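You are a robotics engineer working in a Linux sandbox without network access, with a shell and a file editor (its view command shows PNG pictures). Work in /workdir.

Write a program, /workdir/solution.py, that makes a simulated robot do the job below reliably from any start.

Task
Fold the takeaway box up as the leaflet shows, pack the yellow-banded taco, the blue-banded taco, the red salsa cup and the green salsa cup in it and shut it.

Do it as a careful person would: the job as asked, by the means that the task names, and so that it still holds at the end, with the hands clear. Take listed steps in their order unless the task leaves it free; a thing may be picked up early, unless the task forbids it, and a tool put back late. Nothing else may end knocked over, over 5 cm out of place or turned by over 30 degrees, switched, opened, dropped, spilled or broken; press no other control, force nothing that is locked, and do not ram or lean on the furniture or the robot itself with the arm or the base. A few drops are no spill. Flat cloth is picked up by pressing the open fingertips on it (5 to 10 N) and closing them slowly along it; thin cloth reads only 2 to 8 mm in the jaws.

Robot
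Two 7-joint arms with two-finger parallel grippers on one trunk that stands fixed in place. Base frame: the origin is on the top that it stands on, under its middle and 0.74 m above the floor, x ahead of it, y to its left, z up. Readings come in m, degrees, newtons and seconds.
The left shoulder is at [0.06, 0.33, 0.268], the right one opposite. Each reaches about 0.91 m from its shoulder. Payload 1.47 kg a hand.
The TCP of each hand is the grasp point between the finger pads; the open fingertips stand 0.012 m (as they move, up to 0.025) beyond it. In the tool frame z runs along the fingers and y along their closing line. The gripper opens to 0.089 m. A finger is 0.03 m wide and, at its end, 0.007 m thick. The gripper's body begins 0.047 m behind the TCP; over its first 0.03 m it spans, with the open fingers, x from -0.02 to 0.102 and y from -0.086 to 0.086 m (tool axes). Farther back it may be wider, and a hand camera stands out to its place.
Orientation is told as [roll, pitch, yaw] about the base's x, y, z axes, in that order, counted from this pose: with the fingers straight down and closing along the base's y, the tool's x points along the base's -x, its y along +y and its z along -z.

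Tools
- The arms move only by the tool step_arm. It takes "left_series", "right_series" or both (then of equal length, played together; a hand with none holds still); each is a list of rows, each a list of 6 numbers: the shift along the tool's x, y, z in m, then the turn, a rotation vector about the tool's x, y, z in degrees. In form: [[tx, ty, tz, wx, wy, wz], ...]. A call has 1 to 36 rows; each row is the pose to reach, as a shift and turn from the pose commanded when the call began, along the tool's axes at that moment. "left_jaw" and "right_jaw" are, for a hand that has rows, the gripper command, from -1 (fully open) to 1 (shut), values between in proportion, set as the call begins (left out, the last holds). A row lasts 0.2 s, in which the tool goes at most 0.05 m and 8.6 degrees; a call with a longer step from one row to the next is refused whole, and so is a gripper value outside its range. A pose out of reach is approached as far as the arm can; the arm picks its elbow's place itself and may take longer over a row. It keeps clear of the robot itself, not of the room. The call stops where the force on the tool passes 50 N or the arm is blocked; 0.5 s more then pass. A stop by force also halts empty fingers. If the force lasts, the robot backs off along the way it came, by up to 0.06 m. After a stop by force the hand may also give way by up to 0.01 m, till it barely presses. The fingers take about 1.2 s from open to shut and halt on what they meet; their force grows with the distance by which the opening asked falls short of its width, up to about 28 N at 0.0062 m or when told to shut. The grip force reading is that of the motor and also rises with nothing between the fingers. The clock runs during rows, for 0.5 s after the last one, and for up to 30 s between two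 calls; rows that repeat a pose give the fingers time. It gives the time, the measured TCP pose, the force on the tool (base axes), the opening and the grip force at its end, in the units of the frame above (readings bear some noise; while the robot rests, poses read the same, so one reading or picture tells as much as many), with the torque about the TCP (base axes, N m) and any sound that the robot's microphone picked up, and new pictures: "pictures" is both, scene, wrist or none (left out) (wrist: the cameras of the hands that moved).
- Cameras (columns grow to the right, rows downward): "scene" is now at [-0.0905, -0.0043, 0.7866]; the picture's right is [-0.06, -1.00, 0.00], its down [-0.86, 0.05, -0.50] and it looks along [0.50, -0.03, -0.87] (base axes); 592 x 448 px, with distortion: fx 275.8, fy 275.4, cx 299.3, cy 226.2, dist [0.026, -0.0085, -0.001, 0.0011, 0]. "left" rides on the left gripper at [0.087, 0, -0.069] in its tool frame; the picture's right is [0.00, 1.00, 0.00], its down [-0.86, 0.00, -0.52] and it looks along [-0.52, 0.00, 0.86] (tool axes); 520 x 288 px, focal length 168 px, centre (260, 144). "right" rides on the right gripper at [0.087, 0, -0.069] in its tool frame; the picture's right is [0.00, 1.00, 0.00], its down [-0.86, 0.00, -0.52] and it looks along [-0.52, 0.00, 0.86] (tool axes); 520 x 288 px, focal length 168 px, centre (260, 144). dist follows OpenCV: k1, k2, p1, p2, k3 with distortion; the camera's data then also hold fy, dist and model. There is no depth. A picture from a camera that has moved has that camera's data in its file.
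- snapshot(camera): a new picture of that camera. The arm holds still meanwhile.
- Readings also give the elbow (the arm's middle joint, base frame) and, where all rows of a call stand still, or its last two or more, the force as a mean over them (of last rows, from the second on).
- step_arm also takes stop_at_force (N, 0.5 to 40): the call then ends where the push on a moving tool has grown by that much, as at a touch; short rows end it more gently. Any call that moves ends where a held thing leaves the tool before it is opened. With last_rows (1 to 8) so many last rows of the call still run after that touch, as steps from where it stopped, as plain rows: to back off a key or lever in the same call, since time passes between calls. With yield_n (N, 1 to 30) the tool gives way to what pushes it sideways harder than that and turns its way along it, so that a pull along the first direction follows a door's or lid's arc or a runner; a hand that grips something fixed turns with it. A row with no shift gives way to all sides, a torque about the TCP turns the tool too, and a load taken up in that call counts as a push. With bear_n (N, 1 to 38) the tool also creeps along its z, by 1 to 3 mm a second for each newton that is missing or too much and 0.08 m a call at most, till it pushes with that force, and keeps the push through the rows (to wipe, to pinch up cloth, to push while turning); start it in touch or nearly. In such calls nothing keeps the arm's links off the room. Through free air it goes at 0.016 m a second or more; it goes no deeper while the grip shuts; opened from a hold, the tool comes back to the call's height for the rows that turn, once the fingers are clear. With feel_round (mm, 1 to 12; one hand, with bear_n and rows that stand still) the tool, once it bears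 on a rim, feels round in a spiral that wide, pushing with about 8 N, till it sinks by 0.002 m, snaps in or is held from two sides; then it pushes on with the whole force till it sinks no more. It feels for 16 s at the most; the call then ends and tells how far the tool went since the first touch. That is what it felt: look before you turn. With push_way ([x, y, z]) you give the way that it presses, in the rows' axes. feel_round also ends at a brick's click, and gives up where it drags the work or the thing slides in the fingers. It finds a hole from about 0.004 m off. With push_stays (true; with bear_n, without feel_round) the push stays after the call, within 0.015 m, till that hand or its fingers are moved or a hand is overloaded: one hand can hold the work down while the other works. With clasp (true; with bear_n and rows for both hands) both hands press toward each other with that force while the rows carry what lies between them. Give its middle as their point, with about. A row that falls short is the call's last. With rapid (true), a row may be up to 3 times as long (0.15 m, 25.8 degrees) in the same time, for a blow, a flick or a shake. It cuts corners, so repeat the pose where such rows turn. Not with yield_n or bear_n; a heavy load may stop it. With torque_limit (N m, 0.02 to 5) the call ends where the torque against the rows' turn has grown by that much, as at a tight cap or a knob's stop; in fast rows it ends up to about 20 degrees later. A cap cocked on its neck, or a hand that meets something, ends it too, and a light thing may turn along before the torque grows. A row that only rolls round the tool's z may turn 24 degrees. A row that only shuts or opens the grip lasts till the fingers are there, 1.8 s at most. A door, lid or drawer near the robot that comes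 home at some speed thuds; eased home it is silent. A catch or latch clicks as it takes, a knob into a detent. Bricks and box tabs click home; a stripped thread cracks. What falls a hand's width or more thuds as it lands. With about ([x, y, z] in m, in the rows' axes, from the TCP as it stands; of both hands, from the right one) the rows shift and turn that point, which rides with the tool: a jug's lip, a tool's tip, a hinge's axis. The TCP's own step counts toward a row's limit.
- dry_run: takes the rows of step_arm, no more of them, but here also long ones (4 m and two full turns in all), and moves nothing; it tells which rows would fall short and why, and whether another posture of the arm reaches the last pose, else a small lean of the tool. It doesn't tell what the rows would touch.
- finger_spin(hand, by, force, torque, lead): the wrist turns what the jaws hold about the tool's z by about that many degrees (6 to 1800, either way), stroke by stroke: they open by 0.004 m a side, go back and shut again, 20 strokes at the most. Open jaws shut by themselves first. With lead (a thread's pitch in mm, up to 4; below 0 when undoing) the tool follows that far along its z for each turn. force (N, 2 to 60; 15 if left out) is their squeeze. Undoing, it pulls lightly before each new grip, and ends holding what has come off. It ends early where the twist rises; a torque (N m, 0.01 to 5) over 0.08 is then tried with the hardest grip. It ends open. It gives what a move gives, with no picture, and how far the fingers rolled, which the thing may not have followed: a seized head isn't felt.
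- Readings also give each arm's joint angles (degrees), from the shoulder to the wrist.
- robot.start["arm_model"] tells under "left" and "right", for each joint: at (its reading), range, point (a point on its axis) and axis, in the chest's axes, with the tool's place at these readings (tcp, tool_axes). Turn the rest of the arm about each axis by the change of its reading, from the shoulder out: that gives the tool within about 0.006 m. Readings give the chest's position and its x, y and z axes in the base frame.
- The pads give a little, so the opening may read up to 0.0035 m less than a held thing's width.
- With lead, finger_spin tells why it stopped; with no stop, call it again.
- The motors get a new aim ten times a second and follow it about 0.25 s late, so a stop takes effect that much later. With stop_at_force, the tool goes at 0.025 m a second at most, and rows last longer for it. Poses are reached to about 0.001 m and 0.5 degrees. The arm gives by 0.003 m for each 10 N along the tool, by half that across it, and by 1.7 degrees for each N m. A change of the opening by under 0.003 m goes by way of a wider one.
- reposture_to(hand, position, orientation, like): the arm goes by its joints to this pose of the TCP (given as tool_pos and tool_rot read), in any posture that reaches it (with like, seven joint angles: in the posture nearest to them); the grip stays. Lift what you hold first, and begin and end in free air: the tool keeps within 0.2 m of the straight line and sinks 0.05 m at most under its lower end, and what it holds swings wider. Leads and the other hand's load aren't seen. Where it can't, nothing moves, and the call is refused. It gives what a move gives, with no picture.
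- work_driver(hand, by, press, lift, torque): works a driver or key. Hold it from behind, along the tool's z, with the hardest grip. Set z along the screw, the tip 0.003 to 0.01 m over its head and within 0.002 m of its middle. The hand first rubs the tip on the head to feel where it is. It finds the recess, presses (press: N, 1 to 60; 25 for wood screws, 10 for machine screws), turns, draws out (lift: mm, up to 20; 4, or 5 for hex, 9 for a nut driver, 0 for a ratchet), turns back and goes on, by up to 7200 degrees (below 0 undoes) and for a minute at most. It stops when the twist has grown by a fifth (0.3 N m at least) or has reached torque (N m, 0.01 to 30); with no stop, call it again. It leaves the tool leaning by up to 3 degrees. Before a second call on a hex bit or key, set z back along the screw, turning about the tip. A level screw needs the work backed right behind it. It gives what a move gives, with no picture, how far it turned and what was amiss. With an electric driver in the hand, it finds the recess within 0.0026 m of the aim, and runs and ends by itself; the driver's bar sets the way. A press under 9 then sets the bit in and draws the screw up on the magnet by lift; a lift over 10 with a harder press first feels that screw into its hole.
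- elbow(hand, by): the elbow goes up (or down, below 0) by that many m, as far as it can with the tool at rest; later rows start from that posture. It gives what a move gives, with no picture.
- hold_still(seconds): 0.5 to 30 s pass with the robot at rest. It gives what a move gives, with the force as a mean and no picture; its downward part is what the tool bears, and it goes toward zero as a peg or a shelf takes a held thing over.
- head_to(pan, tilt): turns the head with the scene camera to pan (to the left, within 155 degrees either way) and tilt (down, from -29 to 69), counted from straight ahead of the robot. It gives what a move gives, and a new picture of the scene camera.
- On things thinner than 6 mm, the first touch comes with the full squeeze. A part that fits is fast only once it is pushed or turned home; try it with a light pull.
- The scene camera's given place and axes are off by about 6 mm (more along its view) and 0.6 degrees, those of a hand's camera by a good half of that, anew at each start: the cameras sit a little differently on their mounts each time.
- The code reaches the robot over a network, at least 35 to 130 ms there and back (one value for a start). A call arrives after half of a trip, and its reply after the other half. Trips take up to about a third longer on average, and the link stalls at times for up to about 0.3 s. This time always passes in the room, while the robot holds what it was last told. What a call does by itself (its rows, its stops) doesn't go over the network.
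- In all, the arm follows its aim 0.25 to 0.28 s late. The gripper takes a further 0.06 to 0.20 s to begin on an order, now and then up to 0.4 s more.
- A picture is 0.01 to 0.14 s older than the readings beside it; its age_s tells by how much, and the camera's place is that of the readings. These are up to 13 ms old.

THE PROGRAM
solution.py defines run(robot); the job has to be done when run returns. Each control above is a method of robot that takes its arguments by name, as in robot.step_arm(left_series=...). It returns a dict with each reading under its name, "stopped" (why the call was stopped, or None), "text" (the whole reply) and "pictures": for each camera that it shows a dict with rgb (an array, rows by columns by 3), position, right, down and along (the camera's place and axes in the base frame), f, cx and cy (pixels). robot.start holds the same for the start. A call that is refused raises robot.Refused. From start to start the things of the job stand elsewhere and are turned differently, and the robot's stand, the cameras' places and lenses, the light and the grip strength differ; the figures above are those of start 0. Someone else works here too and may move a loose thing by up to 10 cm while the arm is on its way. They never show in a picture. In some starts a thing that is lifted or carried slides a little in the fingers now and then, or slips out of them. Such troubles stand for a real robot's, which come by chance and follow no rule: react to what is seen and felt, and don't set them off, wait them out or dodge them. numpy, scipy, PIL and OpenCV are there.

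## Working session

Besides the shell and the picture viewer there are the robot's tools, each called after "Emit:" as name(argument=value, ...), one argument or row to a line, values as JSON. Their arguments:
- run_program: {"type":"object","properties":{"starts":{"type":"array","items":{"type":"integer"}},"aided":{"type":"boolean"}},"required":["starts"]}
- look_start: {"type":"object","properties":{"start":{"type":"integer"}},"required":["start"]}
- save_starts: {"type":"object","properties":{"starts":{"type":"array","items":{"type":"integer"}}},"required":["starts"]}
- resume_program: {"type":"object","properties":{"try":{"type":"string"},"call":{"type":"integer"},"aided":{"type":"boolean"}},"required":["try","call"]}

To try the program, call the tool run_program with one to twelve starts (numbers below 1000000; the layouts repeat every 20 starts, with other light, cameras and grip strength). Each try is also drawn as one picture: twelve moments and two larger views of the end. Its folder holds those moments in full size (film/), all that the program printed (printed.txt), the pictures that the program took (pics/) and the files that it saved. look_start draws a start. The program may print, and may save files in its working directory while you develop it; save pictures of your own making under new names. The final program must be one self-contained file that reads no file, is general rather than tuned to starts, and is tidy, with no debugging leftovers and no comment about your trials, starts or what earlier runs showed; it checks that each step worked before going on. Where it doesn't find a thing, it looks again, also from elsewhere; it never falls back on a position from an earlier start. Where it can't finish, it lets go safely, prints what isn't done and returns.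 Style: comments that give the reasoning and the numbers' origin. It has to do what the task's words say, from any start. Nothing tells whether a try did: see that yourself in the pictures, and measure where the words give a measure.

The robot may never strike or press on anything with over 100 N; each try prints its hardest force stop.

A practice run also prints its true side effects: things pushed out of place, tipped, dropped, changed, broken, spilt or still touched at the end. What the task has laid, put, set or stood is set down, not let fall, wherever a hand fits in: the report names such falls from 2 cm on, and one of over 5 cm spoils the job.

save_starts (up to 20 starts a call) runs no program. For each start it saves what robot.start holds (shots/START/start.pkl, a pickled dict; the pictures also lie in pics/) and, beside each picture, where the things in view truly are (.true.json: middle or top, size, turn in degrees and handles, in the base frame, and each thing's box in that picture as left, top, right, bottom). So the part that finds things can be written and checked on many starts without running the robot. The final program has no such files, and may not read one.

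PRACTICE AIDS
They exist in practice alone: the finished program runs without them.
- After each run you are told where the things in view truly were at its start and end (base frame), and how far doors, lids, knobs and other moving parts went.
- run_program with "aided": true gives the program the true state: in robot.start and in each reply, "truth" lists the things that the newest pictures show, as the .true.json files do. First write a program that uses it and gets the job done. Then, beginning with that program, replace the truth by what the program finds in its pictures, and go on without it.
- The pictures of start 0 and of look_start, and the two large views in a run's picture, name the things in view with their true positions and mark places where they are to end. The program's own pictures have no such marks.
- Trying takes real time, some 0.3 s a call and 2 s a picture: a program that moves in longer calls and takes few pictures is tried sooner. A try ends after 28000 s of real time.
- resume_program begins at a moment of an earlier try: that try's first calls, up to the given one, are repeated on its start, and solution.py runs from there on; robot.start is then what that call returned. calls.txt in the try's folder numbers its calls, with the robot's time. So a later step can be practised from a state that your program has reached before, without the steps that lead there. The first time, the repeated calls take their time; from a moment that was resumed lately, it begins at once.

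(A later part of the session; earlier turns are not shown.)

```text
truly, parts that move: takeaway box left inner wall turns from 90 (shut) to 0 (open) degrees: 0 at the start, 0 to 108.9 on the way, 91.9 at the end; takeaway box left wall top turns from 90 (shut) to 0 (open) degrees: 0 at the start, 0 to 99.1 on the way, 87.3 at the end; takeaway box left front ear turns from 90 (shut) to 0 (open) degrees: -0 at the start, -56.6 to 150.8 on the way, 89.6 at the end; takeaway box left outer wall turns from 90 (shut) to 0 (open) degrees: 0 at the start, 0 to 90.5 on the way, 89.5 at the end; takeaway box left back ear turns from 90 (shut) to 0 (open) degrees: 0 at the start, -27.8 to 144.5 on the way, 89.5 at the end; takeaway box front wall turns from 90 (shut) to 0 (open) degrees: 0 at the start, 0 to 154.1 on the way, 89 at the end; takeaway box right front ear turns from 90 (shut) to 0 (open) degrees: -0 at the start, -56.6 to 146.5 on the way, 89.6 at the end; takeaway box back wall turns from 90 (shut) to 0 (open) degrees: -0 at the start, -0 to 147.6 on the way, 91.3 at the end
The box is folded, packed and shut.

start 1009: the program ran to its end; ended at 1195 s after 567 calls; force stops 0; side effects: none; picture: runs/092_start1009/film.png
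truly, at the start (base frame, m): takeaway box middle [0.252, 0.03, 0.002], turned 53.0 degrees; yellow-banded taco middle [0.269, -0.341, 0.014], turned 116.0 degrees; takeaway box inside top [0.248, 0.032, 0.003], turned 53.0 degrees; blue-banded taco middle [0.076, -0.187, 0.014], turned 151.0 degrees; red salsa cup middle [0.239, 0.415, 0.015], turned 137.0 degrees; green salsa cup middle [0.327, 0.348, 0.015], turned 154.0 degrees; takeaway box front wall middle [0.326, -0.026, 0.002], turned to 0.0 degrees (shut 90.0, open 0.0); takeaway box right front ear middle [0.399, 0.074, 0.002], turned to -0.0 degrees (shut 90.0, open 0.0); takeaway box right inner wall middle [0.367, 0.183, 0.002], turned to 0.0 degrees (shut 90.0, open 0.0); takeaway box left front ear middle [0.251, -0.124, 0.002], turned to -0.0 degrees (shut 90.0, open 0.0); takeaway box right wall top middle [0.348, 0.158, 0.002], turned to 0.0 degrees (shut 90.0, open 0.0); takeaway box right back ear middle [0.252, 0.184, 0.002], turned to 0.0 degrees (shut 90.0, open 0.0); takeaway box right outer wall middle [0.328, 0.132, 0.002], turned to 0.0 degrees (shut 90.0, open 0.0); takeaway box right lid wing middle [0.168, 0.228, 0.002], turned to 0.0 degrees (shut 90.0, open 0.0); takeaway box left outer wall middle [0.175, -0.072, 0.002], turned to 0.0 degrees (shut 90.0, open 0.0); takeaway box left wall top middle [0.156, -0.098, 0.002], turned to 0.0 degrees (shut 90.0, open 0.0)
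truly, at the end (base frame, m): takeaway box left wall top middle [0.326, -0.096, 0.06], turned to 84.3 degrees (shut 90.0, open 0.0); takeaway box right wall top middle [0.324, 0.094, 0.06], turned to 85.5 degrees (shut 90.0, open 0.0); takeaway box left outer wall middle [0.326, -0.099, 0.031], turned to 89.5 degrees (shut 90.0, open 0.0); takeaway box left inner wall middle [0.326, -0.092, 0.032], turned to 95.0 degrees (shut 90.0, open 0.0); takeaway box right lid wing middle [0.325, 0.085, 0.036], turned to 94.1 degrees (shut 90.0, open 0.0); takeaway box right outer wall middle [0.324, 0.098, 0.031], turned to 89.5 degrees (shut 90.0, open 0.0); takeaway box right inner wall middle [0.324, 0.091, 0.032], turned to 93.8 degrees (shut 90.0, open 0.0); takeaway box lid middle [0.325, -0.001, 0.057], turned to 90.8 degrees (shut 90.0, open 0.0); takeaway box front wall middle [0.39, 0.0, 0.03], turned to 89.1 degrees (shut 90.0, open 0.0); takeaway box back wall middle [0.262, -0.001, 0.031], turned to 91.3 degrees (shut 90.0, open 0.0)
truly, parts that move: takeaway box front wall turns from 90 (shut) to 0 (open) degrees: 0 at the start, 0 to 156.3 on the way, 89.1 at the end; takeaway box right front ear turns from 90 (shut) to 0 (open) degrees: -0 at the start, -63.8 to 148.4 on the way, 89.6 at the end; takeaway box right inner wall turns from 90 (shut) to 0 (open) degrees: 0 at the start, 0 to 109.3 on the way, 93.8 at the end; takeaway box left front ear turns from 90 (shut) to 0 (open) degrees: -0 at the start, -63.8 to 151.4 on the way, 89.6 at the end; takeaway box right wall top turns from 90 (shut) to 0 (open) degrees: 0 at the start, 0 to 98 on the way, 85.5 at the end; takeaway box right back ear turns from 90 (shut) to 0 (open) degrees: 0 at the start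, -24.7 to 146.6 on the way, 89.5 at the end; takeaway box right outer wall turns from 90 (shut) to 0 (open) degrees: 0 at the start, -0.1 to 90.4 on the way, 89.5 at the end; takeaway box right lid wing turns from 90 (shut) to 0 (open) degrees: 0 at the start, 0 to 158.3 on the way, 94.1 at the end
While trying to pack the yellow-banded taco: the yellow-banded taco is gone.
The box is folded, packed and shut.

start 1010: the program ran to its end; ended at 1316 s after 615 calls; force stops 0; side effects: none; picture: runs/092_start1010/film.png
truly, at the start (base frame, m): takeaway box middle [0.244, 0.046, 0.002], turned 65.0 degrees; yellow-banded taco middle [0.276, -0.335, 0.014], turned -30.0 degrees; takeaway box inside top [0.24, 0.047, 0.003], turned 65.0 degrees; blue-banded taco middle [0.053, -0.225, 0.014], turned 156.0 degrees; red salsa cup middle [0.191, 0.285, 0.015], turned 161.0 degrees; green salsa cup middle [0.244, 0.399, 0.015], turned -3.0 degrees; takeaway box left front ear middle [0.274, -0.105, 0.002], turned to -0.0 degrees (shut 90.0, open 0.0); takeaway box front wall middle [0.328, 0.006, 0.002], turned to 0.0 degrees (shut 90.0, open 0.0); takeaway box right inner wall middle [0.326, 0.219, 0.002], turned to 0.0 degrees (shut 90.0, open 0.0); takeaway box right wall top middle [0.312, 0.19, 0.002], turned to 0.0 degrees (shut 90.0, open 0.0); takeaway box right outer wall middle [0.299, 0.161, 0.002], turned to 0.0 degrees (shut 90.0, open 0.0); takeaway box right front ear middle [0.38, 0.118, 0.002], turned to -0.0 degrees (shut 90.0, open 0.0); takeaway box left outer wall middle [0.19, -0.07, 0.002], turned to 0.0 degrees (shut 90.0, open 0.0); takeaway box left wall top middle [0.176, -0.099, 0.002], turned to 0.0 degrees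 (shut 90.0, open 0.0); takeaway box right back ear middle [0.214, 0.196, 0.002], turned to 0.0 degrees (shut 90.0, open 0.0); takeaway box left inner wall middle [0.162, -0.128, 0.002], turned to 0.0 degrees (shut 90.0, open 0.0)
truly, at the end (base frame, m): takeaway box left wall top middle [0.325, -0.033, 0.059], turned to 91.4 degrees (shut 90.0, open 0.0); takeaway box right wall top middle [0.323, 0.157, 0.06], turned to 89.4 degrees (shut 90.0, open 0.0); takeaway box left lid wing middle [0.326, -0.023, 0.036], turned to 94.7 degrees (shut 90.0, open 0.0); takeaway box left outer wall middle [0.325, -0.036, 0.031], turned to 89.5 degrees (shut 90.0, open 0.0); takeaway box right lid wing middle [0.324, 0.147, 0.036], turned to 94.3 degrees (shut 90.0, open 0.0); takeaway box right outer wall middle [0.323, 0.161, 0.031], turned to 89.5 degrees (shut 90.0, open 0.0); takeaway box left inner wall middle [0.325, -0.029, 0.031], turned to 87.9 degrees (shut 90.0, open 0.0); takeaway box right inner wall middle [0.323, 0.153, 0.031], turned to 89.9 degrees (shut 90.0, open 0.0); takeaway box lid middle [0.324, 0.062, 0.057], turned to 90.8 degrees (shut 90.0, open 0.0); takeaway box front wall middle [0.389, 0.063, 0.03], turned to 89.0 degrees (shut 90.0, open 0.0); takeaway box back wall middle [0.261, 0.061, 0.031], turned to 91.3 degrees (shut 90.0, open 0.0)
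truly, parts that move: takeaway box left front ear turns from 90 (shut) to 0 (open) degrees: -0 at the start, -59.4 to 152 on the way, 89.6 at the end; takeaway box front wall turns from 90 (shut) to 0 (open) degrees: 0 at the start, 0 to 155 on the way, 89 at the end; takeaway box right inner wall turns from 90 (shut) to 0 (open) degrees: 0 at the start, 0 to 108.7 on the way, 89.9 at the end; takeaway box right wall top turns from 90 (shut) to 0 (open) degrees: 0 at the start, 0 to 98.2 on the way, 89.4 at the end; takeaway box right outer wall turns from 90 (shut) to 0 (open) degrees: 0 at the start, -0.1 to 90.4 on the way, 89.5 at the end; takeaway box right front ear turns from 90 (shut) to 0 (open) degrees: -0 at the start, -59.4 to 149.8 on the way, 89.6 at the end; takeaway box left outer wall turns from 90 (shut) to 0 (open) degrees: 0 at the start, 0 to 90.4 on the way, 89.5 at the end; takeaway box left wall top turns from 90 (shut) to 0 (open) degrees: 0 at the start, 0 to 98.1 on the way, 91.4 at the end
While trying to pack the yellow-banded taco: stopped in row 1 (right hand): the held thing left the tool; the commanded pose is now the measured one.
The box is folded, packed and shut.

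start 1011: the program ran to its end; ended at 1219 s after 575 calls; force stops 0; side effects: none; picture: runs/092_start1011/film.png
truly, at the start (base frame, m): takeaway box middle [0.169, -0.104, 0.002], turned 73.0 degrees; yellow-banded taco middle [0.245, -0.364, 0.014], turned 169.0 degrees; takeaway box inside top [0.165, -0.103, 0.003], turned 73.0 degrees; blue-banded taco middle [0.057, -0.479, 0.014], turned -73.0 degrees; red salsa cup middle [0.13, 0.202, 0.015], turned -150.0 degrees; green salsa cup middle [0.203, 0.212, 0.015], turned 7.0 degrees; takeaway box right front ear middle [0.293, -0.014, 0.002], turned to -0.0 degrees (shut 90.0, open 0.0); takeaway box front wall middle [0.257, -0.132, 0.002], turned to 0.0 degrees (shut 90.0, open 0.0); takeaway box right outer wall middle [0.207, 0.018, 0.002], turned to 0.0 degrees (shut 90.0, open 0.0); takeaway box right wall top middle [0.216, 0.048, 0.002], turned to 0.0 degrees (shut 90.0, open 0.0); takeaway box right inner wall middle [0.226, 0.079, 0.002], turned to 0.0 degrees (shut 90.0, open 0.0); takeaway box left front ear middle [0.22, -0.249, 0.002], turned to -0.0 degrees (shut 90.0, open 0.0); takeaway box right back ear middle [0.118, 0.041, 0.002], turned to 0.0 degrees (shut 90.0, open 0.0); takeaway box back wall middle [0.08, -0.076, 0.002], turned to 0.0 degrees (shut 90.0, open 0.0); takeaway box left outer wall middle [0.131, -0.226, 0.002], turned to 0.0 degrees (shut 90.0, open 0.0)
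truly, at the end (base frame, m): takeaway box left wall top middle [0.28, -0.096, 0.06], turned to 87.2 degrees (shut 90.0, open 0.0); takeaway box right wall top middle [0.272, 0.095, 0.06], turned to 90.2 degrees (shut 90.0, open 0.0); takeaway box left outer wall middle [0.28, -0.099, 0.031], turned to 89.5 degrees (shut 90.0, open 0.0); takeaway box left lid wing middle [0.28, -0.086, 0.036], turned to 94.0 degrees (shut 90.0, open 0.0); takeaway box left inner wall middle [0.28, -0.092, 0.031], turned to 92.1 degrees (shut 90.0, open 0.0); takeaway box right lid wing middle [0.273, 0.085, 0.036], turned to 93.6 degrees (shut 90.0, open 0.0); takeaway box right outer wall middle [0.271, 0.098, 0.031], turned to 89.5 degrees (shut 90.0, open 0.0); takeaway box right inner wall middle [0.272, 0.091, 0.031], turned to 89.1 degrees (shut 90.0, open 0.0); takeaway box lid middle [0.276, -0.001, 0.057], turned to 90.8 degrees (shut 90.0, open 0.0); takeaway box front wall middle [0.34, 0.002, 0.03], turned to 89.1 degrees (shut 90.0, open 0.0); takeaway box back wall middle [0.212, -0.003, 0.031], turned to 91.3 degrees (shut 90.0, open 0.0)
truly, parts that move: takeaway box right front ear turns from 90 (shut) to 0 (open) degrees: -0 at the start, -60.1 to 149 on the way, 89.6 at the end; takeaway box front wall turns from 90 (shut) to 0 (open) degrees: 0 at the start, 0 to 155.2 on the way, 89.1 at the end; takeaway box right outer wall turns from 90 (shut) to 0 (open) degrees: 0 at the start, -0.1 to 90.4 on the way, 89.5 at the end; takeaway box right wall top turns from 90 (shut) to 0 (open) degrees: 0 at the start, 0 to 98.3 on the way, 90.2 at the end; takeaway box right inner wall turns from 90 (shut) to 0 (open) degrees: 0 at the start, 0 to 108.4 on the way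, 89.1 at the end; takeaway box left front ear turns from 90 (shut) to 0 (open) degrees: -0 at the start, -60.1 to 150.9 on the way, 89.6 at the end; takeaway box right back ear turns from 90 (shut) to 0 (open) degrees: 0 at the start, -27.8 to 146.4 on the way, 89.5 at the end; takeaway box back wall turns from 90 (shut) to 0 (open) degrees: 0 at the start, -0.7 to 147.8 on the way, 91.3 at the end
The box is folded, packed and shut.
```

View /workdir/runs/092_start1005/film.png

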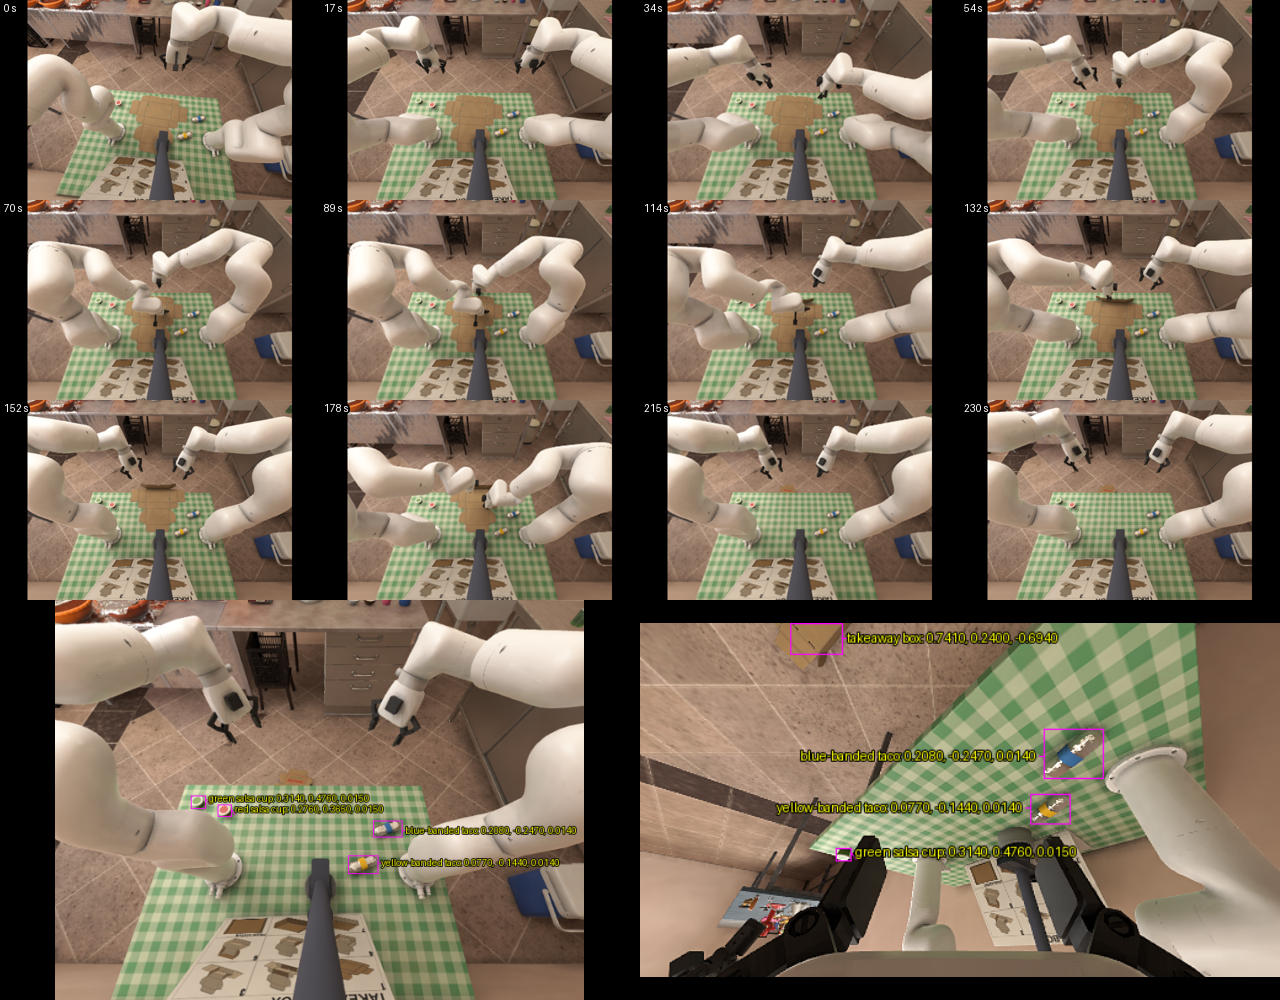

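```bash
cd /workdir; cat runs/092_start1005/printed.txt; tail -n +30 runs/092_start1005/calls.txt | awk '{printf "%s %s %s | ", $1,$2,$4}'; echo; ls runs/092_start1005/pics | grep png | tr '\n' ' '; ls runs/092_start1005/film
```

```text
Stopped, as the box cannot be made out. Not done: crease the back wall; crease the right rim; crease the left rim; raise the back wall; fold the left ears in; fold the right ears in; lock one side wall; lock the other side wall; pack the yellow-banded taco; pack the blue-banded taco; make room for the cups; pack the red salsa cup; pack the green salsa cup; fold the left wing in; fold the right wing in; crease the flap and the lid; shut the lid; bring the box back from the table's edge.
30 72.2 step_arm | 31 73.4 step_arm | 32 74.6 step_arm | 33 75.8 step_arm | 34 77.7 step_arm | 35 78.7 step_arm | 36 80.3 step_arm | 37 81.5 step_arm | 38 82.6 step_arm | 39 84.6 step_arm | 40 86.4 step_arm | 41 88.6 step_arm | 42 92.4 step_arm | 43 95.2 step_arm | 44 107.7 hold_still | 45 109.7 step_arm | 46 110.9 step_arm | 47 112.0 step_arm | 48 114.2 step_arm | 49 117.0 step_arm | 50 124.8 step_arm | 51 125.8 step_arm | 52 125.8 snapshot | 53 126.0 snapshot | 54 126.0 snapshot | 55 129.8 step_arm | 56 132.0 step_arm | 57 132.0 snapshot | 58 132.1 snapshot | 59 135.8 step_arm | 60 138.2 step_arm | 61 141.4 step_arm | 62 143.4 step_arm | 63 144.5 step_arm | 64 147.9 step_arm | 65 150.3 step_arm | 66 151.9 step_arm | 67 151.9 snapshot | 68 152.1 snapshot | 69 152.2 snapshot | 70 156.6 step_arm | 71 156.7 snapshot | 72 156.8 snapshot | 73 160.7 step_arm | 74 163.3 step_arm | 75 165.9 step_arm | 76 168.0 step_arm | 77 169.8 step_arm | 78 170.9 step_arm | 79 173.4 step_arm | 80 174.3 step_arm | 81 177.5 step_arm | 82 179.1 step_arm | 83 180.1 step_arm | 84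 182.2 step_arm | 85 183.6 step_arm | 86 187.8 step_arm | 87 190.7 step_arm | 88 194.1 step_arm | 89 197.7 hold_still | 90 200.0 step_arm | 91 202.0 step_arm | 92 203.2 step_arm | 93 205.9 step_arm | 94 206.7 reposture_to | 95 209.1 step_arm | 96 214.8 step_arm | 97 215.7 reposture_to | 98 218.7 step_arm | 99 218.7 snapshot | 100 218.8 snapshot | 101 218.9 snapshot | 102 227.7 step_arm | 103 229.3 step_arm | 104 229.3 snapshot | 105 229.4 snapshot | 106 229.6 snapshot | 
000_left.png 000_right.png 000_scene.png 007_scene.png 008_scene.png 009_left.png 010_right.png 014_left.png 015_right.png 019_left.png 020_right.png 024_scene.png 025_left.png 026_right.png 031_left.png 032_scene.png 067_scene.png 068_left.png 069_right.png 072_left.png 073_scene.png 084_scene.png 085_left.png 086_right.png 088_left.png 089_scene.png 121_scene.png 122_left.png 123_right.png 126_scene.png 127_left.png 128_right.png 00_0s.png
01_17s.png
02_34s.png
03_54s.png
04_70s.png
05_89s.png
06_114s.png
07_132s.png
08_152s.png
09_178s.png
10_215s.png
11_230s.png
```

```bash
cd /workdir; cat src/50_job.py
```

```text
# ---------------------------------------------------------------------------- keeping track

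LOCKED_SIDE = {'outer': 90, 'rim': 89, 'inner': 91, 'front ear': 90, 'back ear': 90}
# X and Y of each food in the box. The tacos lie from front to back, a finger's room apart.
SPOTS = dict(zip(TACOS + CUPS, [(-0.004, -0.04), (-0.004, 0.013), (-0.029, 0.042), (0.021, 0.042)]))
GOOD_FIT, FAIR_FIT = 0.85, 0.7  # shares of the card's outline that have to match


class Job:
    """The robot, and all that is known of the box and the food."""

    def __init__(self, robot):
        self.robot, self.reply = robot, robot.start
        self.hands = {name: Hand(self, name) for name in HANDS}
        self.left, self.right = self.hands['left'], self.hands['right']
        # The mounts' errors, as given for the robot: 6 mm and 0.6 degrees, half that on a hand.
        self.cameras = {'scene': Camera(0.006, 0.6), 'left': Camera(0.0035, 0.35),
                        'right': Camera(0.0035, 0.35)}
        self.card = self.seen_card = Card({'x': 0.25})  # a stand-in till the blank is found
        self.worked = []  # folds bent since the last look
        self.tabs = dict.fromkeys(HANDS, 0)  # how many tabs of each side are home
        self.edge = None  # x of the table's far edge
        self.food = {}  # name: (x, y, turn, tipped), of what has still to be packed
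        self.packed = {}  # name: (X, Y), of what is in the box
        self.mislaid = set()  # food that has slipped or gone missing, and so may have tipped over
        self.dice = np.random.default_rng(0)  # so that a second try takes another way
        self.clicks = 0  # heard since a side wall was last checked

    @property
    def locked(self):
        return [side for side, tabs in self.tabs.items() if tabs >= 2]

    def note(self, reply):
        self.reply = reply
        self.clicks += reply['text'].count('click')
        return reply

    def wait(self, seconds):
        self.note(self.robot.hold_still(seconds=seconds))

    def pose(self, tip, yaw, lean_x=0, lean_y=0, width=0.0, offset=(0, 0, 0)):
        """As tip_pose, with point, yaw and lean given in the box frame."""
        return tip_pose(self.card.to_base(np.array(tip, float)), yaw + self.card['turn'],
                        self.card.axes[:2, :2] @ [lean_x, lean_y], width, offset)

    def expect(self, changes):
        """Note what a step should have done; the next look starts from there."""
        self.card = self.card.but(changes)
        self.worked += [key for key in changes if key in FOLDS]

    def look(self, *cameras):
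        return [View(self.cameras[name], self.robot.snapshot(camera=name)['pictures'][name])
                for name in cameras or self.cameras]

    def refit(self, views):
        """Fit the card as expected; failing that, search for it and doubt every fold."""
        held = [f'{side} {fold}' for side in self.locked for fold in LOCKED_SIDE]
        loose = [key for key in FOLDS if key not in held]
        card = track(views, self.card, [], [])[0]
        fits = [track(views, card, [key for key in loose if key in self.worked], loose)]
        for guess in (self.card, self.seen_card):
            if max(agreed for _, agreed in fits) < GOOD_FIT:
                card = track(views, search(views, guess, 0.135, 45), [], [])[0]
                fits.append(track(views, card, loose, loose))
        return max(fits, key=lambda fit: fit[1])

    def find(self, views, name, expected=None, ways_up=None):
        ways_up = ways_up or (FOOD_MODELS[name] if name in self.mislaid else [0])
        return find_food(views, name, self.card, self.edge, ways_up, expected)

    def sight(self, hand, name, *hints):
        return self.find(self.look(hand.name), name, *hints)

    def note_place(self, name, place):
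        """A food counts as packed once it is seen on its spot in the folded box."""
        if place is None:
            return
        spot = self.card.to_box(np.r_[place[:2], 0])[:2]
        askew = place[3] or name in TACOS and abs(wrapped(place[2] - self.card['turn'], 180)) > 20
        if len(self.locked) == 2 and np.abs(spot - SPOTS[name]).max() < 0.014 and not askew:
            self.packed[name] = spot
            self.food.pop(name, None)
        else:
            self.food[name] = place

    def note_food(self, views):
        for name in TACOS + CUPS:
            if name not in self.packed:
                self.note_place(name, self.find(views, name))


def watch_pose(hand, back=0.0):
    """Ahead of the box and to its side, with the camera looking down and back at it."""
    card, s = hand.job.card, hand.side
    tip = [max(card['x'], 0.29) + 0.06, card['y'] + (0.15 + back) * s, 0.18 + back]
    return tip_pose(tip, 225 * s, [15.5, 15.5 * s], OPEN)


def stand_by(hand, pose):
    """Bring a hand to a pose in free air and open it, which clears its camera's view."""
    if np.abs((hand.aim - pose) * [1, 1, 1, 0.002, 0.002, 0.002]).max() > 0.02:
        hand.travel(pose, rest=2)
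    hand.take_aim()
    if hand.width < OPEN - 0.004:
        hand.jaws(OPEN)


def stand_aside(hand, way=0.08):
    stand_by(hand, watch_pose(hand) + [0, way * hand.side, 0, 0, 0, 0])


def take_stance(job):
    """Bring both hands well out, with the elbows up and no joint near its limit."""
    # The hand that is farther over on the other's side clears the middle first.
    for hand in sorted(job.hands.values(), key=lambda hand: hand.side * hand.aim[1]):
        stand_by(hand, np.array([0.40, 0.28 * hand.side, 0.26, 180 * hand.side, 0, 0]))
        hand.reposture([0, 0, 0, 120, 0, 70, 0])


def review(first):
    """Draw both hands back, this one first, and see where the box is and how it is folded."""
    job = first.job
    for back in (0.0, 0.07):
        for hand in (first, first.other):
            stand_by(hand, watch_pose(hand, back))
        views = job.look()
        card, agreed = job.refit(views)
        if agreed > FAIR_FIT:
            job.card = job.seen_card = card
            job.worked = []
            job.note_food(views)
            return
    raise GiveUp('the box cannot be made out')


def box_moved(hand):
    """Whether the box has been moved since the last look; if so its new place is noted."""
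    job = hand.job
    views = job.look(hand.name, 'scene')
    here, agreed = track(views, job.card, [], [])
    there, rival = track(views, search(views, job.card, 0.12, 30), [], [])
    found = there if rival > agreed + 0.1 else here
    shift = np.linalg.norm(found.origin - job.card.origin)
    moved = shift > 0.008 or abs(found['turn'] - job.card['turn']) > 4
    if moved and max(agreed, rival) > 0.5:
        job.card = found
    return job.card is found


def confirm(hand):
    """Just before a first touch, see that the box is still where it was."""
    if box_moved(hand):
        raise Upset('the box has been moved')


def survey(job):
    """Find the blank, the table's edge and the food, and calibrate the cameras on the blank.

    A camera's error on its mount turns with the hand and the blank's place does not, so views
    at several yaws tell the two apart.
    """
    take_stance(job)
    job.robot.head_to(pan=0, tilt=62)
    views = job.look()
    learn_cast(views, grid((0.22, 0, 0), (0.12, 0.3, 0), (0.005, 0.005, 1)))
    job.card = search(views, job.card, 0.21, 75)
    for hand in job.hands.values():
        s = hand.side
        stand_by(hand, np.array([0.31, job.card['y'] / 2 + 0.15 * s, 0.17, 270 * s, 0, 15 * s]))
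    views += job.look(*HANDS)
    for hand in job.hands.values():
        s = hand.side
        stand_by(hand, np.array([0.33, job.card['y'] / 2 + 0.20 * s, 0.21, 150 * s, 12, 15 * s]))
    views += job.look(*HANDS)
    for hand in job.hands.values():
        stand_by(hand, watch_pose(hand))
    views += job.look()
    learn_cast(views, job.card.cloud())
    card, agreed = fit_outline(views, job.card, {'x': 0.02, 'y': 0.02, 'turn': 6},
                               list(job.cameras.values()))
    edge = table_edge(views, card)
    if agreed > GOOD_FIT and edge is not None:
        job.card = job.seen_card = card
        job.edge = edge
        job.note_food(views)


def look_for(job, name):
    """Look for a food from over each part of the table in turn."""
    for x, y in ((0.36, 0.44), (0.32, 0.16), (0.44, 0.30)):
        for hand in (job.right, job.left) if name in TACOS else (job.left, job.right):
            stand_aside(hand.other)
            stand_by(hand, np.array([x, y * hand.side, 0.27, 180 * hand.side, 8, 0]))
            job.note_food(job.look(hand.name, 'scene'))
            if name in job.food or name in job.packed:
                return
    raise Upset(f'the {name} cannot be found')
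```

```bash
cd /workdir; cat src/60_fold.py
```

```text
# ---------------------------------------------------------------------------- folding the box
#
# Points are in the box frame and follow from the blank's measures above. s is 1 for the left
# hand and side, -1 for the right. Leans and yaws are chosen so that the bodies and cameras of
# the hands stay off the card and off each other.

WALL_X, WALL_Y = 0.064, 0.0983  # the floor's creases
AJAR = 0.04  # an opening that goes over a wall with room to spare


def on_panel(angle, along, under=HALF_THICK):
    """How far out from the crease, and how high, a point of a panel at this angle lies.

    along counts from the crease, under from the panel's middle plane toward its underside.
    """
    cos, sin = heading(angle)
    return np.array([along * cos + under * sin, HALF_THICK + along * sin - under * cos])


def pinch(hand, pose):
    """Take one thickness of card between the fingers."""
    hand.feel_to(pose)
    hand.jaws(0)
    if not 0.0012 < hand.width < 0.007:
        raise Upset(f'the {hand.name} hand has not got the card')


def fold_front(job):
    """Raise the front wall where the blank lies; from then on it is the box's handle.

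    One hand holds the floor down with 36 N. The other pushes on the wall's 3 mm edge with
    17 N, at which friction lifts it. That leaves it a little off the table, and a second
    stroke gets under it.
    """
    def room(hand):
        work, hold = (job.card.to_base([x, 0.03 * hand.side, 0]) for x in (0.08, -0.03))
        return min(rod_distance(hold, hand.shoulder * [1, 1, 0], work),
                   rod_distance(work, hand.other.shoulder * [1, 1, 0], hold))

    hand = max(job.hands.values(), key=room)
    holder, s, edge = hand.other, hand.side, 0.0573

    def at(out, z, angle=0):
        lean = np.interp(angle, [40, 100], [0, 21])
        return job.pose([WALL_X + out, 0.03 * s, z], 180 * s, lean, offset=FAR_SIDE)

    def hold(z):
        return job.pose([-0.035, 0.03 * s, z], 0, -14, 0, OPEN, -FAR_SIDE)

    hand.travel(at(0.096, 0.06), 0)
    holder.travel(hold(0.05), OPEN, rest=2)
    confirm(holder)
    holder.hold_down(hold(0.003), 36)
    hand.go([at(0.066, 0.03), at(0.064, 0.006)], rest=1)
    hand.go(at(0.064, 0.002), pace=0.003, rest=1)
    table = 0.0003 + hand.miss(at(0.064, 0.002))[2]
    hand.go(at(0.064, table), pace=0.003, rest=1)
    push = 0.005
    for _ in range(4):
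        hand.go(at(edge - push, table), pace=0.004, rest=2)
        missing = 17 - hand.force[0]
        if missing < 2.5 or push > 0.013:
            break
        push += min(0.004, missing * 0.00055)  # arm and fingers give 0.55 mm for each newton
    hand.go([at(*on_panel(a, edge) + [-push, table]) for a in range(4, 25, 4)], rest=1)
    hand.go([at(0.066, 0.024), at(0.066, 0.006)], pace=0.01, rest=1)
    push -= 0.003
    hand.go([at(0.064, table), at(edge - push, table)], pace=0.003, rest=1)
    # As the wall rises the fingertip slides from its edge down onto its face.
    hand.go([at(*on_panel(a, edge) - [np.interp(a, [40, 80], [push, 0.003]),
                                      np.interp(a, [40, 80], [0.003, 0.01])], a)
             for a in [*range(8, 40, 4), *range(40, 89, 8)]], rest=1)
    hand.go([at(*on_panel(a, 0.047), a) for a in range(96, 161, 8)], rest=2)
    job.wait(12)
    hand.go([at(*on_panel(a, 0.047), a) for a in range(150, 69, -20)] + [at(0.056, 0.09)])
    holder.lift_off()
    # The ears are bent outward where they lay on the side panels.
    job.expect({'front': 90, 'left front ear': -30, 'right front ear': -30})
    review(hand)


def food_gaps(job, shape, places):
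    """How far from the food the card, folded as in shape, is at each place (x, y, turn)."""
    balls = np.array([ball for name, place in job.food.items() for ball in food_balls(name, place)]
                     or [(9, 9, 0, 0)])
    flat = cKDTree(shape.but({'x': 0, 'y': 0, 'turn': 0}).cloud()[:, :2])
    in_box = (balls[:, :3] - (places * [1, 1, 0])[:, None]) @ turned(places * [0, 0, 1])
    return (flat.query(in_box[..., :2])[0] - balls[:, 3]).min(1)


def slide_way(job, goal):
    """Places that take the box to a goal, by way of one at which it passes the food best."""
    start = np.array([job.card[key] for key in ('x', 'y', 'turn')])
    vias = (start + (goal - start) * grid((0.5, 0.5, 0.5), (0.5, 0.5, 0.5), (0.25, 0.5, 0.25))
            + np.array([0, 1, 0]) * np.linspace(-0.04, 0.04, 5)[:, None, None]).reshape(-1, 3)
    ways = np.concatenate([np.linspace(start, vias, 7)[1:], np.linspace(vias, goal, 7)[1:]])
    gaps = food_gaps(job, job.card, ways.reshape(-1, 3)).reshape(ways.shape[:2])
    detours = np.linalg.norm((vias - (start + goal) / 2) * [1, 1, 0.003], axis=1)
    return ways[:, np.argmin(detours + 1000 * (np.maximum(0.025 - gaps, 0) ** 2).sum(0))]


def carry(job, x, y):
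    """Take the box by its front wall and slide it to a place, square to the robot."""
    hand = job.left if job.card['y'] + y > 0 else job.right
    s, start, way = hand.side, job.card, slide_way(job, np.array([x, y, 0]))
    lean = np.clip(90 - start['front'], -6, 6)

    def at(z):
        return job.pose([0.0645 + z * math.tan(math.radians(lean)), 0.03 * s, z], 270 * s, lean)

    stand_aside(hand.other, 0.04 + max(((start['y'] - way[:, 1]) * s).max(), 0))
    hand.travel(at(0.09), AJAR, rest=2)
    confirm(hand)
    pinch(hand, at(0.03))
    path = []
    for place in way:
        job.card = start.but(dict(zip(('x', 'y', 'turn'), place)))
        path.append(at(0.03))
    hand.go(path, pace=0.015, rest=1)
    hand.jaws(AJAR, 3)
    hand.go(at(0.10))
    review(hand)


def bring_to(job, x):
    """See that the box stands at x, and across where it leaves the hands room beside the food."""
    shape, room = (job.card, 0.06) if len(job.locked) == 2 else (Card(), 0.028)

    def cost(y):
        return 0.2 * abs(y) + max(room - food_gaps(job, shape, np.array([[x, y, 0]]))[0], 0)

    y = min(np.linspace(-0.08, 0.08, 17), key=cost)
    for _ in range(3):
        card = job.card
        if abs(card['x'] - x) < 0.007 and abs(card['turn']) < 4:
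            if cost(card['y']) < cost(y) + 0.005:
                return
        carry(job, x, y)
    raise Upset('the box does not stay where it is put')


def bring_to_edge(job):
    """Let the front 36 mm of the floor, and so of the side panels, hang over the table's edge."""
    bring_to(job, job.edge - 0.028)


def behind_lid(hand, out, z, y=0.116, lean=0):
    """The back of a fingertip so far out from the back wall's crease; by default on the wing."""
    s = hand.side
    return hand.job.pose([-WALL_X - out, y * s, z], 265 * s, lean,
                         -s * np.interp(out, [0.086, 0.136], [0, 4]), offset=FINGER_BACK * s)


def under_wing(hand, angle, away=0.0):
    """An upright finger that reaches 25 to 37 mm below the wing's far edge, which rides on it."""
    out, z = on_panel(angle, 0.17)
    return behind_lid(hand, out + 0.0085 + away, z - np.interp(angle, [45, 70], [0.037, 0.025]))


def sweep_lid(hand):
    """Get a finger behind the raised lid's wing, and sweep lid and back wall upright."""
    first = np.clip(hand.job.card['back'] - 3, 18, 70)
    hand.travel(raised(under_wing(hand, first, 0.021), 0.053), 0)
    hand.feel_to(under_wing(hand, first, 0.016))
    hand.go([under_wing(hand, a) for a in np.linspace(first, 90, 13)], rest=1)


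def crease_back(job):
    """Hold the back wall down and tilt the floor up by its handle; then sweep the lid up.

    The tilt leaves the lid 20 degrees off the table, enough for a finger. At that angle it
    weighs as much as the rest and the blank might rock back on it, so the handle is held till
    the sweep has made it about 40 degrees.
    """
    bring_to(job, max(job.edge - 0.028, 0.372))  # the rising lid has to pass the head's post
    hand = job.left if job.card['y'] > -0.005 else job.right
    holder, s = hand.other, hand.side

    def at(angle, z=0.025):
        lean = 0.42 * angle  # the front wall's own crease gives the rest of the turn
        out, up = 0.1285 * heading(angle) + z * heading(90 + lean)
        return job.pose([out - WALL_X, 0.045 * s, up], 270 * s, -lean)

    def hold(z):
        return job.pose([-0.1, -0.05 * s, z], -270 * s, 0, -16 * s)

    hand.travel(at(0, 0.09), AJAR, rest=2)
    confirm(hand)
    pinch(hand, at(0))
    holder.travel(hold(0.044), 0)
    holder.hold_down(hold(0.007), 16)
    hand.go([at(a) for a in range(6, 61, 6)], rest=12)
    hand.go([at(a) for a in range(50, 19, -10)], rest=1)
    holder.lift_off(job.pose([-0.06, -0.2 * s, 0.16], -265 * s))
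    hand.go([at(a) for a in (12, 6, 0)], rest=1)
    job.expect({'back': 21})
    sweep_lid(holder)
    job.wait(3)
    holder.go([under_wing(holder, a) for a in range(80, 29, -10)]
              + [under_wing(holder, 30, 0.016), raised(under_wing(holder, 30, 0.021), 0.05)])
    job.expect({'back': 40})
    hand.jaws(AJAR, 3)
    hand.go(at(0, 0.1))
    review(hand)


def beside(hand, out, z, lean, x=0.058, lean_x=15, width=0.0):
    """The lower fingertip so far out from the side wall's crease, the wrist leaning outward."""
    s = hand.side
    return hand.job.pose([x, (WALL_Y + out) * s, z], 180 * s, lean_x, lean * s, width,
                         (0, -s * width / 2, 0))


def crease_rim(job, hand):
    """Bend a side panel at its rim while it lies flat, so that it will roll inward later."""
    bring_to_edge(job)
    holder, s = hand.other, hand.side

    def arc(angle):
        return beside(hand, *on_panel(angle, 0.044, 0.005) + [0.0615, 0], 50)

    def hold(z):
        return job.pose([-0.003, 0.112 * s, z], -180 * s, 0, -30 * s, offset=FINGER_BACK * s)

    hand.travel(beside(hand, 0.15, 0.08, 35), 0)
    holder.travel(hold(0.04), 0, rest=2)
    confirm(holder)
    holder.hold_down(hold(0.003), 18)
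    hand.feel_to([beside(hand, 0.15, -0.02, 50), beside(hand, 0.105, -0.02, 50)])
    hand.go([arc(a) for a in range(-10, 116, 8)], rest=12)
    hand.go([arc(a) for a in range(100, 39, -15)]
            + [beside(hand, 0.14, 0.03, 50), beside(hand, 0.15, 0.08, 35)])
    holder.lift_off()
    job.expect({f'{hand.name} rim': 50})
    review(holder)


def fold_back(job):
    """Sweep the lid up and press the back wall over, with the box held by a side panel."""
    bring_to_edge(job)
    hand = job.right if job.card['y'] > -0.005 else job.left
    holder, s, at = hand.other, hand.side, partial(behind_lid, hand)

    def hold(along):
        out, z = on_panel(62, along, 0)
        return job.pose([-0.02, -s * (0.1563 + out), z], -180 * s, 0, -28 * s)

    holder.travel(hold(0.09), AJAR, rest=2)
    confirm(holder)
    pinch(holder, hold(0.028))
    holder.go(raised(hold(0.028), -0.002), rest=1)
    sweep_lid(hand)
    # The finger slides down to the back wall itself, lest the lid's crease give instead.
    hand.go([at(*on_panel(angle, along), y, lean) for angle, along, y, lean in (
        (90, 0.14, 0.116, 0), (106, 0.14, 0.116, -8), (114, 0.135, 0.116, -12),
        (122, 0.125, 0.116, -15), (128, 0.11, 0.116, -15), (128, 0.10, 0.06, -15),
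        (130, 0.085, 0.04, -15), (132, 0.07, 0.04, -15), (134, 0.057, 0.04, -12),
        (138, 0.047, 0.04, -8), (146, 0.047, 0.04, -4), (154, 0.047, 0.04, 0),
        (158, 0.047, 0.04, 0))], spin=4.5, rest=2)
    job.wait(12)
    hand.go([at(*on_panel(angle, along), 0.04, lean) for angle, along, lean in (
        (140, 0.05, -5), (130, 0.07, -12), (120, 0.11, -15), (105, 0.16, -15))]
        + [at(0.046, 0.2, 0.06, -10), at(0.046, 0.2, 0.2), at(-WALL_X, 0.15, 0.24)])
    holder.jaws(AJAR, 3)
    holder.go(hold(0.10))
    job.expect({'back': 88, 'left back ear': -14, 'right back ear': -14})
    review(holder)


def floor_pose(holder, z):
    """Shut fingers over the holder's own half of the floor; high up, farther from the lid."""
    s = holder.side
    return holder.job.pose([np.interp(z, [0.03, 0.1], [-0.011, 0.009]), 0.047 * s, z + 0.0036],
                           270 * s, 13, 14 * s)


def hold_floor(holder):
    holder.travel(floor_pose(holder, 0.10), 0, rest=2)
    confirm(holder)
    holder.feel_to(floor_pose(holder, 0.03), rest=0)
    holder.hold_down(floor_pose(holder, 0.003), 20)


def fold_ear(job, hand, wall):
    """Sweep an ear round its upright crease with a finger's narrow side, to 155 degrees."""
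    s, ear = hand.side, f'{hand.name} {wall} ear'

    def at(angle, along=0.037, z=0.031):
        out, inward = on_panel(angle, along, 0.006) - [0, HALF_THICK]
        if wall == 'front':
            return job.pose([WALL_X - inward, (0.095 + out) * s, z], 270 * s, 0, 8 * s,
                            offset=FAR_SIDE)
        # At the back the hand has to lean away from the lid, and turns as it comes inside.
        return job.pose([inward - WALL_X, (0.095 + out) * s, z],
                        np.interp(angle, [70, 130], [270, 215]) * s,
                        np.interp(angle, [25, 70, 130], [19, 28, 24]),
                        np.interp(angle, [35, 80, 120], [30, 10, 0]) * s, offset=FAR_SIDE)

    behind = min(job.card[ear], 0) - 32
    if wall == 'front':
        hand.travel(at(behind, 0.07, 0.08), 0)
        hand.go(at(behind, 0.07))
    else:
        hand.travel(at(behind + 15, 0.095, 0.06), 0)
        hand.go(at(behind + 5, 0.08))
    top = 158 if wall == 'front' else 155
    hand.go([at(behind + 10, 0.045)] + [at(a) for a in np.linspace(behind + 25, top, 15)], rest=2)
    job.wait(5)
    hand.go([at(a) for a in np.linspace(top, 75, 5)] + [at(65, 0.045, 0.035), at(65, 0.06, 0.09)])
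    job.expect({ear: 86, wall: 82})


def fold_ears(job, hand):
    bring_to_edge(job)
    hold_floor(hand.other)
    for wall in ('back', 'front'):
        if job.card[f'{hand.name} {wall} ear'] < EAR_IN:
            fold_ear(job, hand, wall)
    hand.other.lift_off(floor_pose(hand.other, 0.11))
    review(hand)


def square_walls(job, hand):
    """Folding the ears leaves both walls leaning out; set them upright, or the side wall jams."""
    s = hand.side

    def back(angle, y=0.116):
        out, z = on_panel(angle, 0.135)
        return job.pose([-WALL_X - out, y * s, z], 265 * s, -4, 20 * s, offset=FINGER_BACK * s)

    def front(x, z=0.04):
        return job.pose([x, 0.06 * s, z], 180 * s, 5, offset=FAR_SIDE)

    behind = job.card['back'] - 12
    hand.travel(back(behind, 0.18), 0)
    hand.go([back(behind), back(98)], pace=0.015, rest=3)
    hand.go([back(76), back(76, 0.18)], pace=0.025)
    job.expect({'back': 87})
    hand.travel(front(0.10, 0.06))
    hand.go(front(0.08))
    hand.go(front(0.06), pace=0.006, rest=3)
    hand.go(front(0.10, 0.06), pace=0.02)
    job.expect({'front': 89})


def roll_side(hand):
    """Lift a side wall from below, then shut the fingers round it as its inner half rolls down."""
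    def arc(angle):
        return beside(hand, *on_panel(angle, 0.048, 0.005), np.interp(angle, [20, 80], [55, 46]))

    def across(slope, along, z, ajar, away=0.0):
        """Pose and opening with one fingertip on the wall's outside, at height z, and one on
        its inner half, along from the rim. The wall is ajar degrees short of upright."""
        slant = math.tan(math.radians(ajar))
        span = np.array([0.0072 - (0.062 - z) * slant, 0.062 - z]) + along * heading(slope)
        lean, width = math.degrees(math.atan2(span[1], span[0])), np.hypot(*span)
        return beside(hand, 0.0022 + z * slant + away, z, lean, 0.008, 9, width), width

    hand.travel(beside(hand, 0.15, 0.08, 35), 0)
    hand.feel_to([beside(hand, 0.14, -0.018, 55), beside(hand, 0.052, -0.018, 55)])
    hand.go([arc(a) for a in np.linspace(-6, 86, 12)], rest=8)
    # The wall springs back to about half way, and the open hand takes it up again.
    hand.go([arc(70), arc(50), beside(hand, 0.075, 0.04, 46, 0.008, 9)], rest=1)
    hand.go(*across(24, 0.043, 0.046, 5, 0.1), rest=2)
    upright = across(24, 0.043, 0.046, 5)[0]
    hand.go(upright, pace=0.015, rest=2)
    miss = hand.miss(upright) * [0, 1, 0, 0, 0, 0]
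    for stage in ((0, 0.043, 0.039, 5), (-20, 0.043, 0.033, 5), (-38, 0.044, 0.026, 4),
                  (-53, 0.047, 0.018, 3), (-66, 0.052, 0.012, 2)):
        pose, width = across(*stage)
        hand.go(pose + miss, width, pace=0.006, rest=2)


def fold_side(job):
    """Fold a side wall up and over the ears, and press its two tabs into the floor's slots."""
    bring_to_edge(job)
    # The first side takes more room, which a hand lacks if the box is near its own shoulder.
    first = job.left if job.card['y'] < -0.03 else job.right
    hand = first.other if first.name in job.locked else first
    s = hand.side
    hold_floor(hand.other)
    if not job.locked:
        square_walls(job, hand)
    roll_side(hand)

    def grip(lean=0, z=0.012):
        return beside(hand, 0.0015, z, lean, 0.008, 9, 0.01)

    def on_rim(z):
        return job.pose([-0.008, 0.0935 * s, z], 180 * s, 9)

    # Three layers of card make 10 mm. If it is more, the tabs drag; rocking the wall frees them.
    hand.go(grip(), 0, rest=5)
    for _ in range(3):
        if hand.width > 0.0115:
            hand.go([grip(10), grip(10), grip()], spin=3, rest=2)
    closed = hand.width < 0.0115
    hand.jaws(0.03, 3)
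    hand.go(grip(z=0.09), pace=0.025)
    if closed:
        hand.go(on_rim(0.09), 0, rest=2)
        hand.go(on_rim(0.068))
        hand.go(on_rim(0.056), pace=0.003, rest=2)  # 5 mm below the rim's top: about 15 N
        hand.go(on_rim(0.10))
    hand.other.lift_off(floor_pose(hand.other, 0.11))
    side = {f'{hand.name} {fold}': angle for fold, angle in LOCKED_SIDE.items()}
    job.expect({**side, 'front': 86, 'back': 85})
    review(hand)
    clicks, job.clicks = job.clicks, 0
    # Unless its tabs hold it, the wall springs open by tens of degrees.
    if job.card[f'{hand.name} outer'] > 83:
        job.tabs[hand.name] += max(clicks, 1)
        if job.tabs[hand.name] >= 2:
            job.card = job.seen_card = job.card.but(side)
```

```bash
cd /workdir; python3 - <<'E'
from PIL import Image
d='runs/092_start1005/'
fs=[d+'pics/084_scene.png',d+'pics/085_left.png',d+'pics/086_right.png',d+'pics/088_left.png',d+'film/09_178s.png']
ims=[Image.open(f).convert('RGB') for f in fs]
W=Image.new('RGB',(1640,900))
W.paste(ims[0],(0,0)); W.paste(ims[1],(600,0)); W.paste(ims[2],(1120,0)); W.paste(ims[3],(600,300)); W.paste(ims[4].resize((592,448)),(0,450))
W.save('/tmp/a.png')
E
```

```text
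(no output)
```

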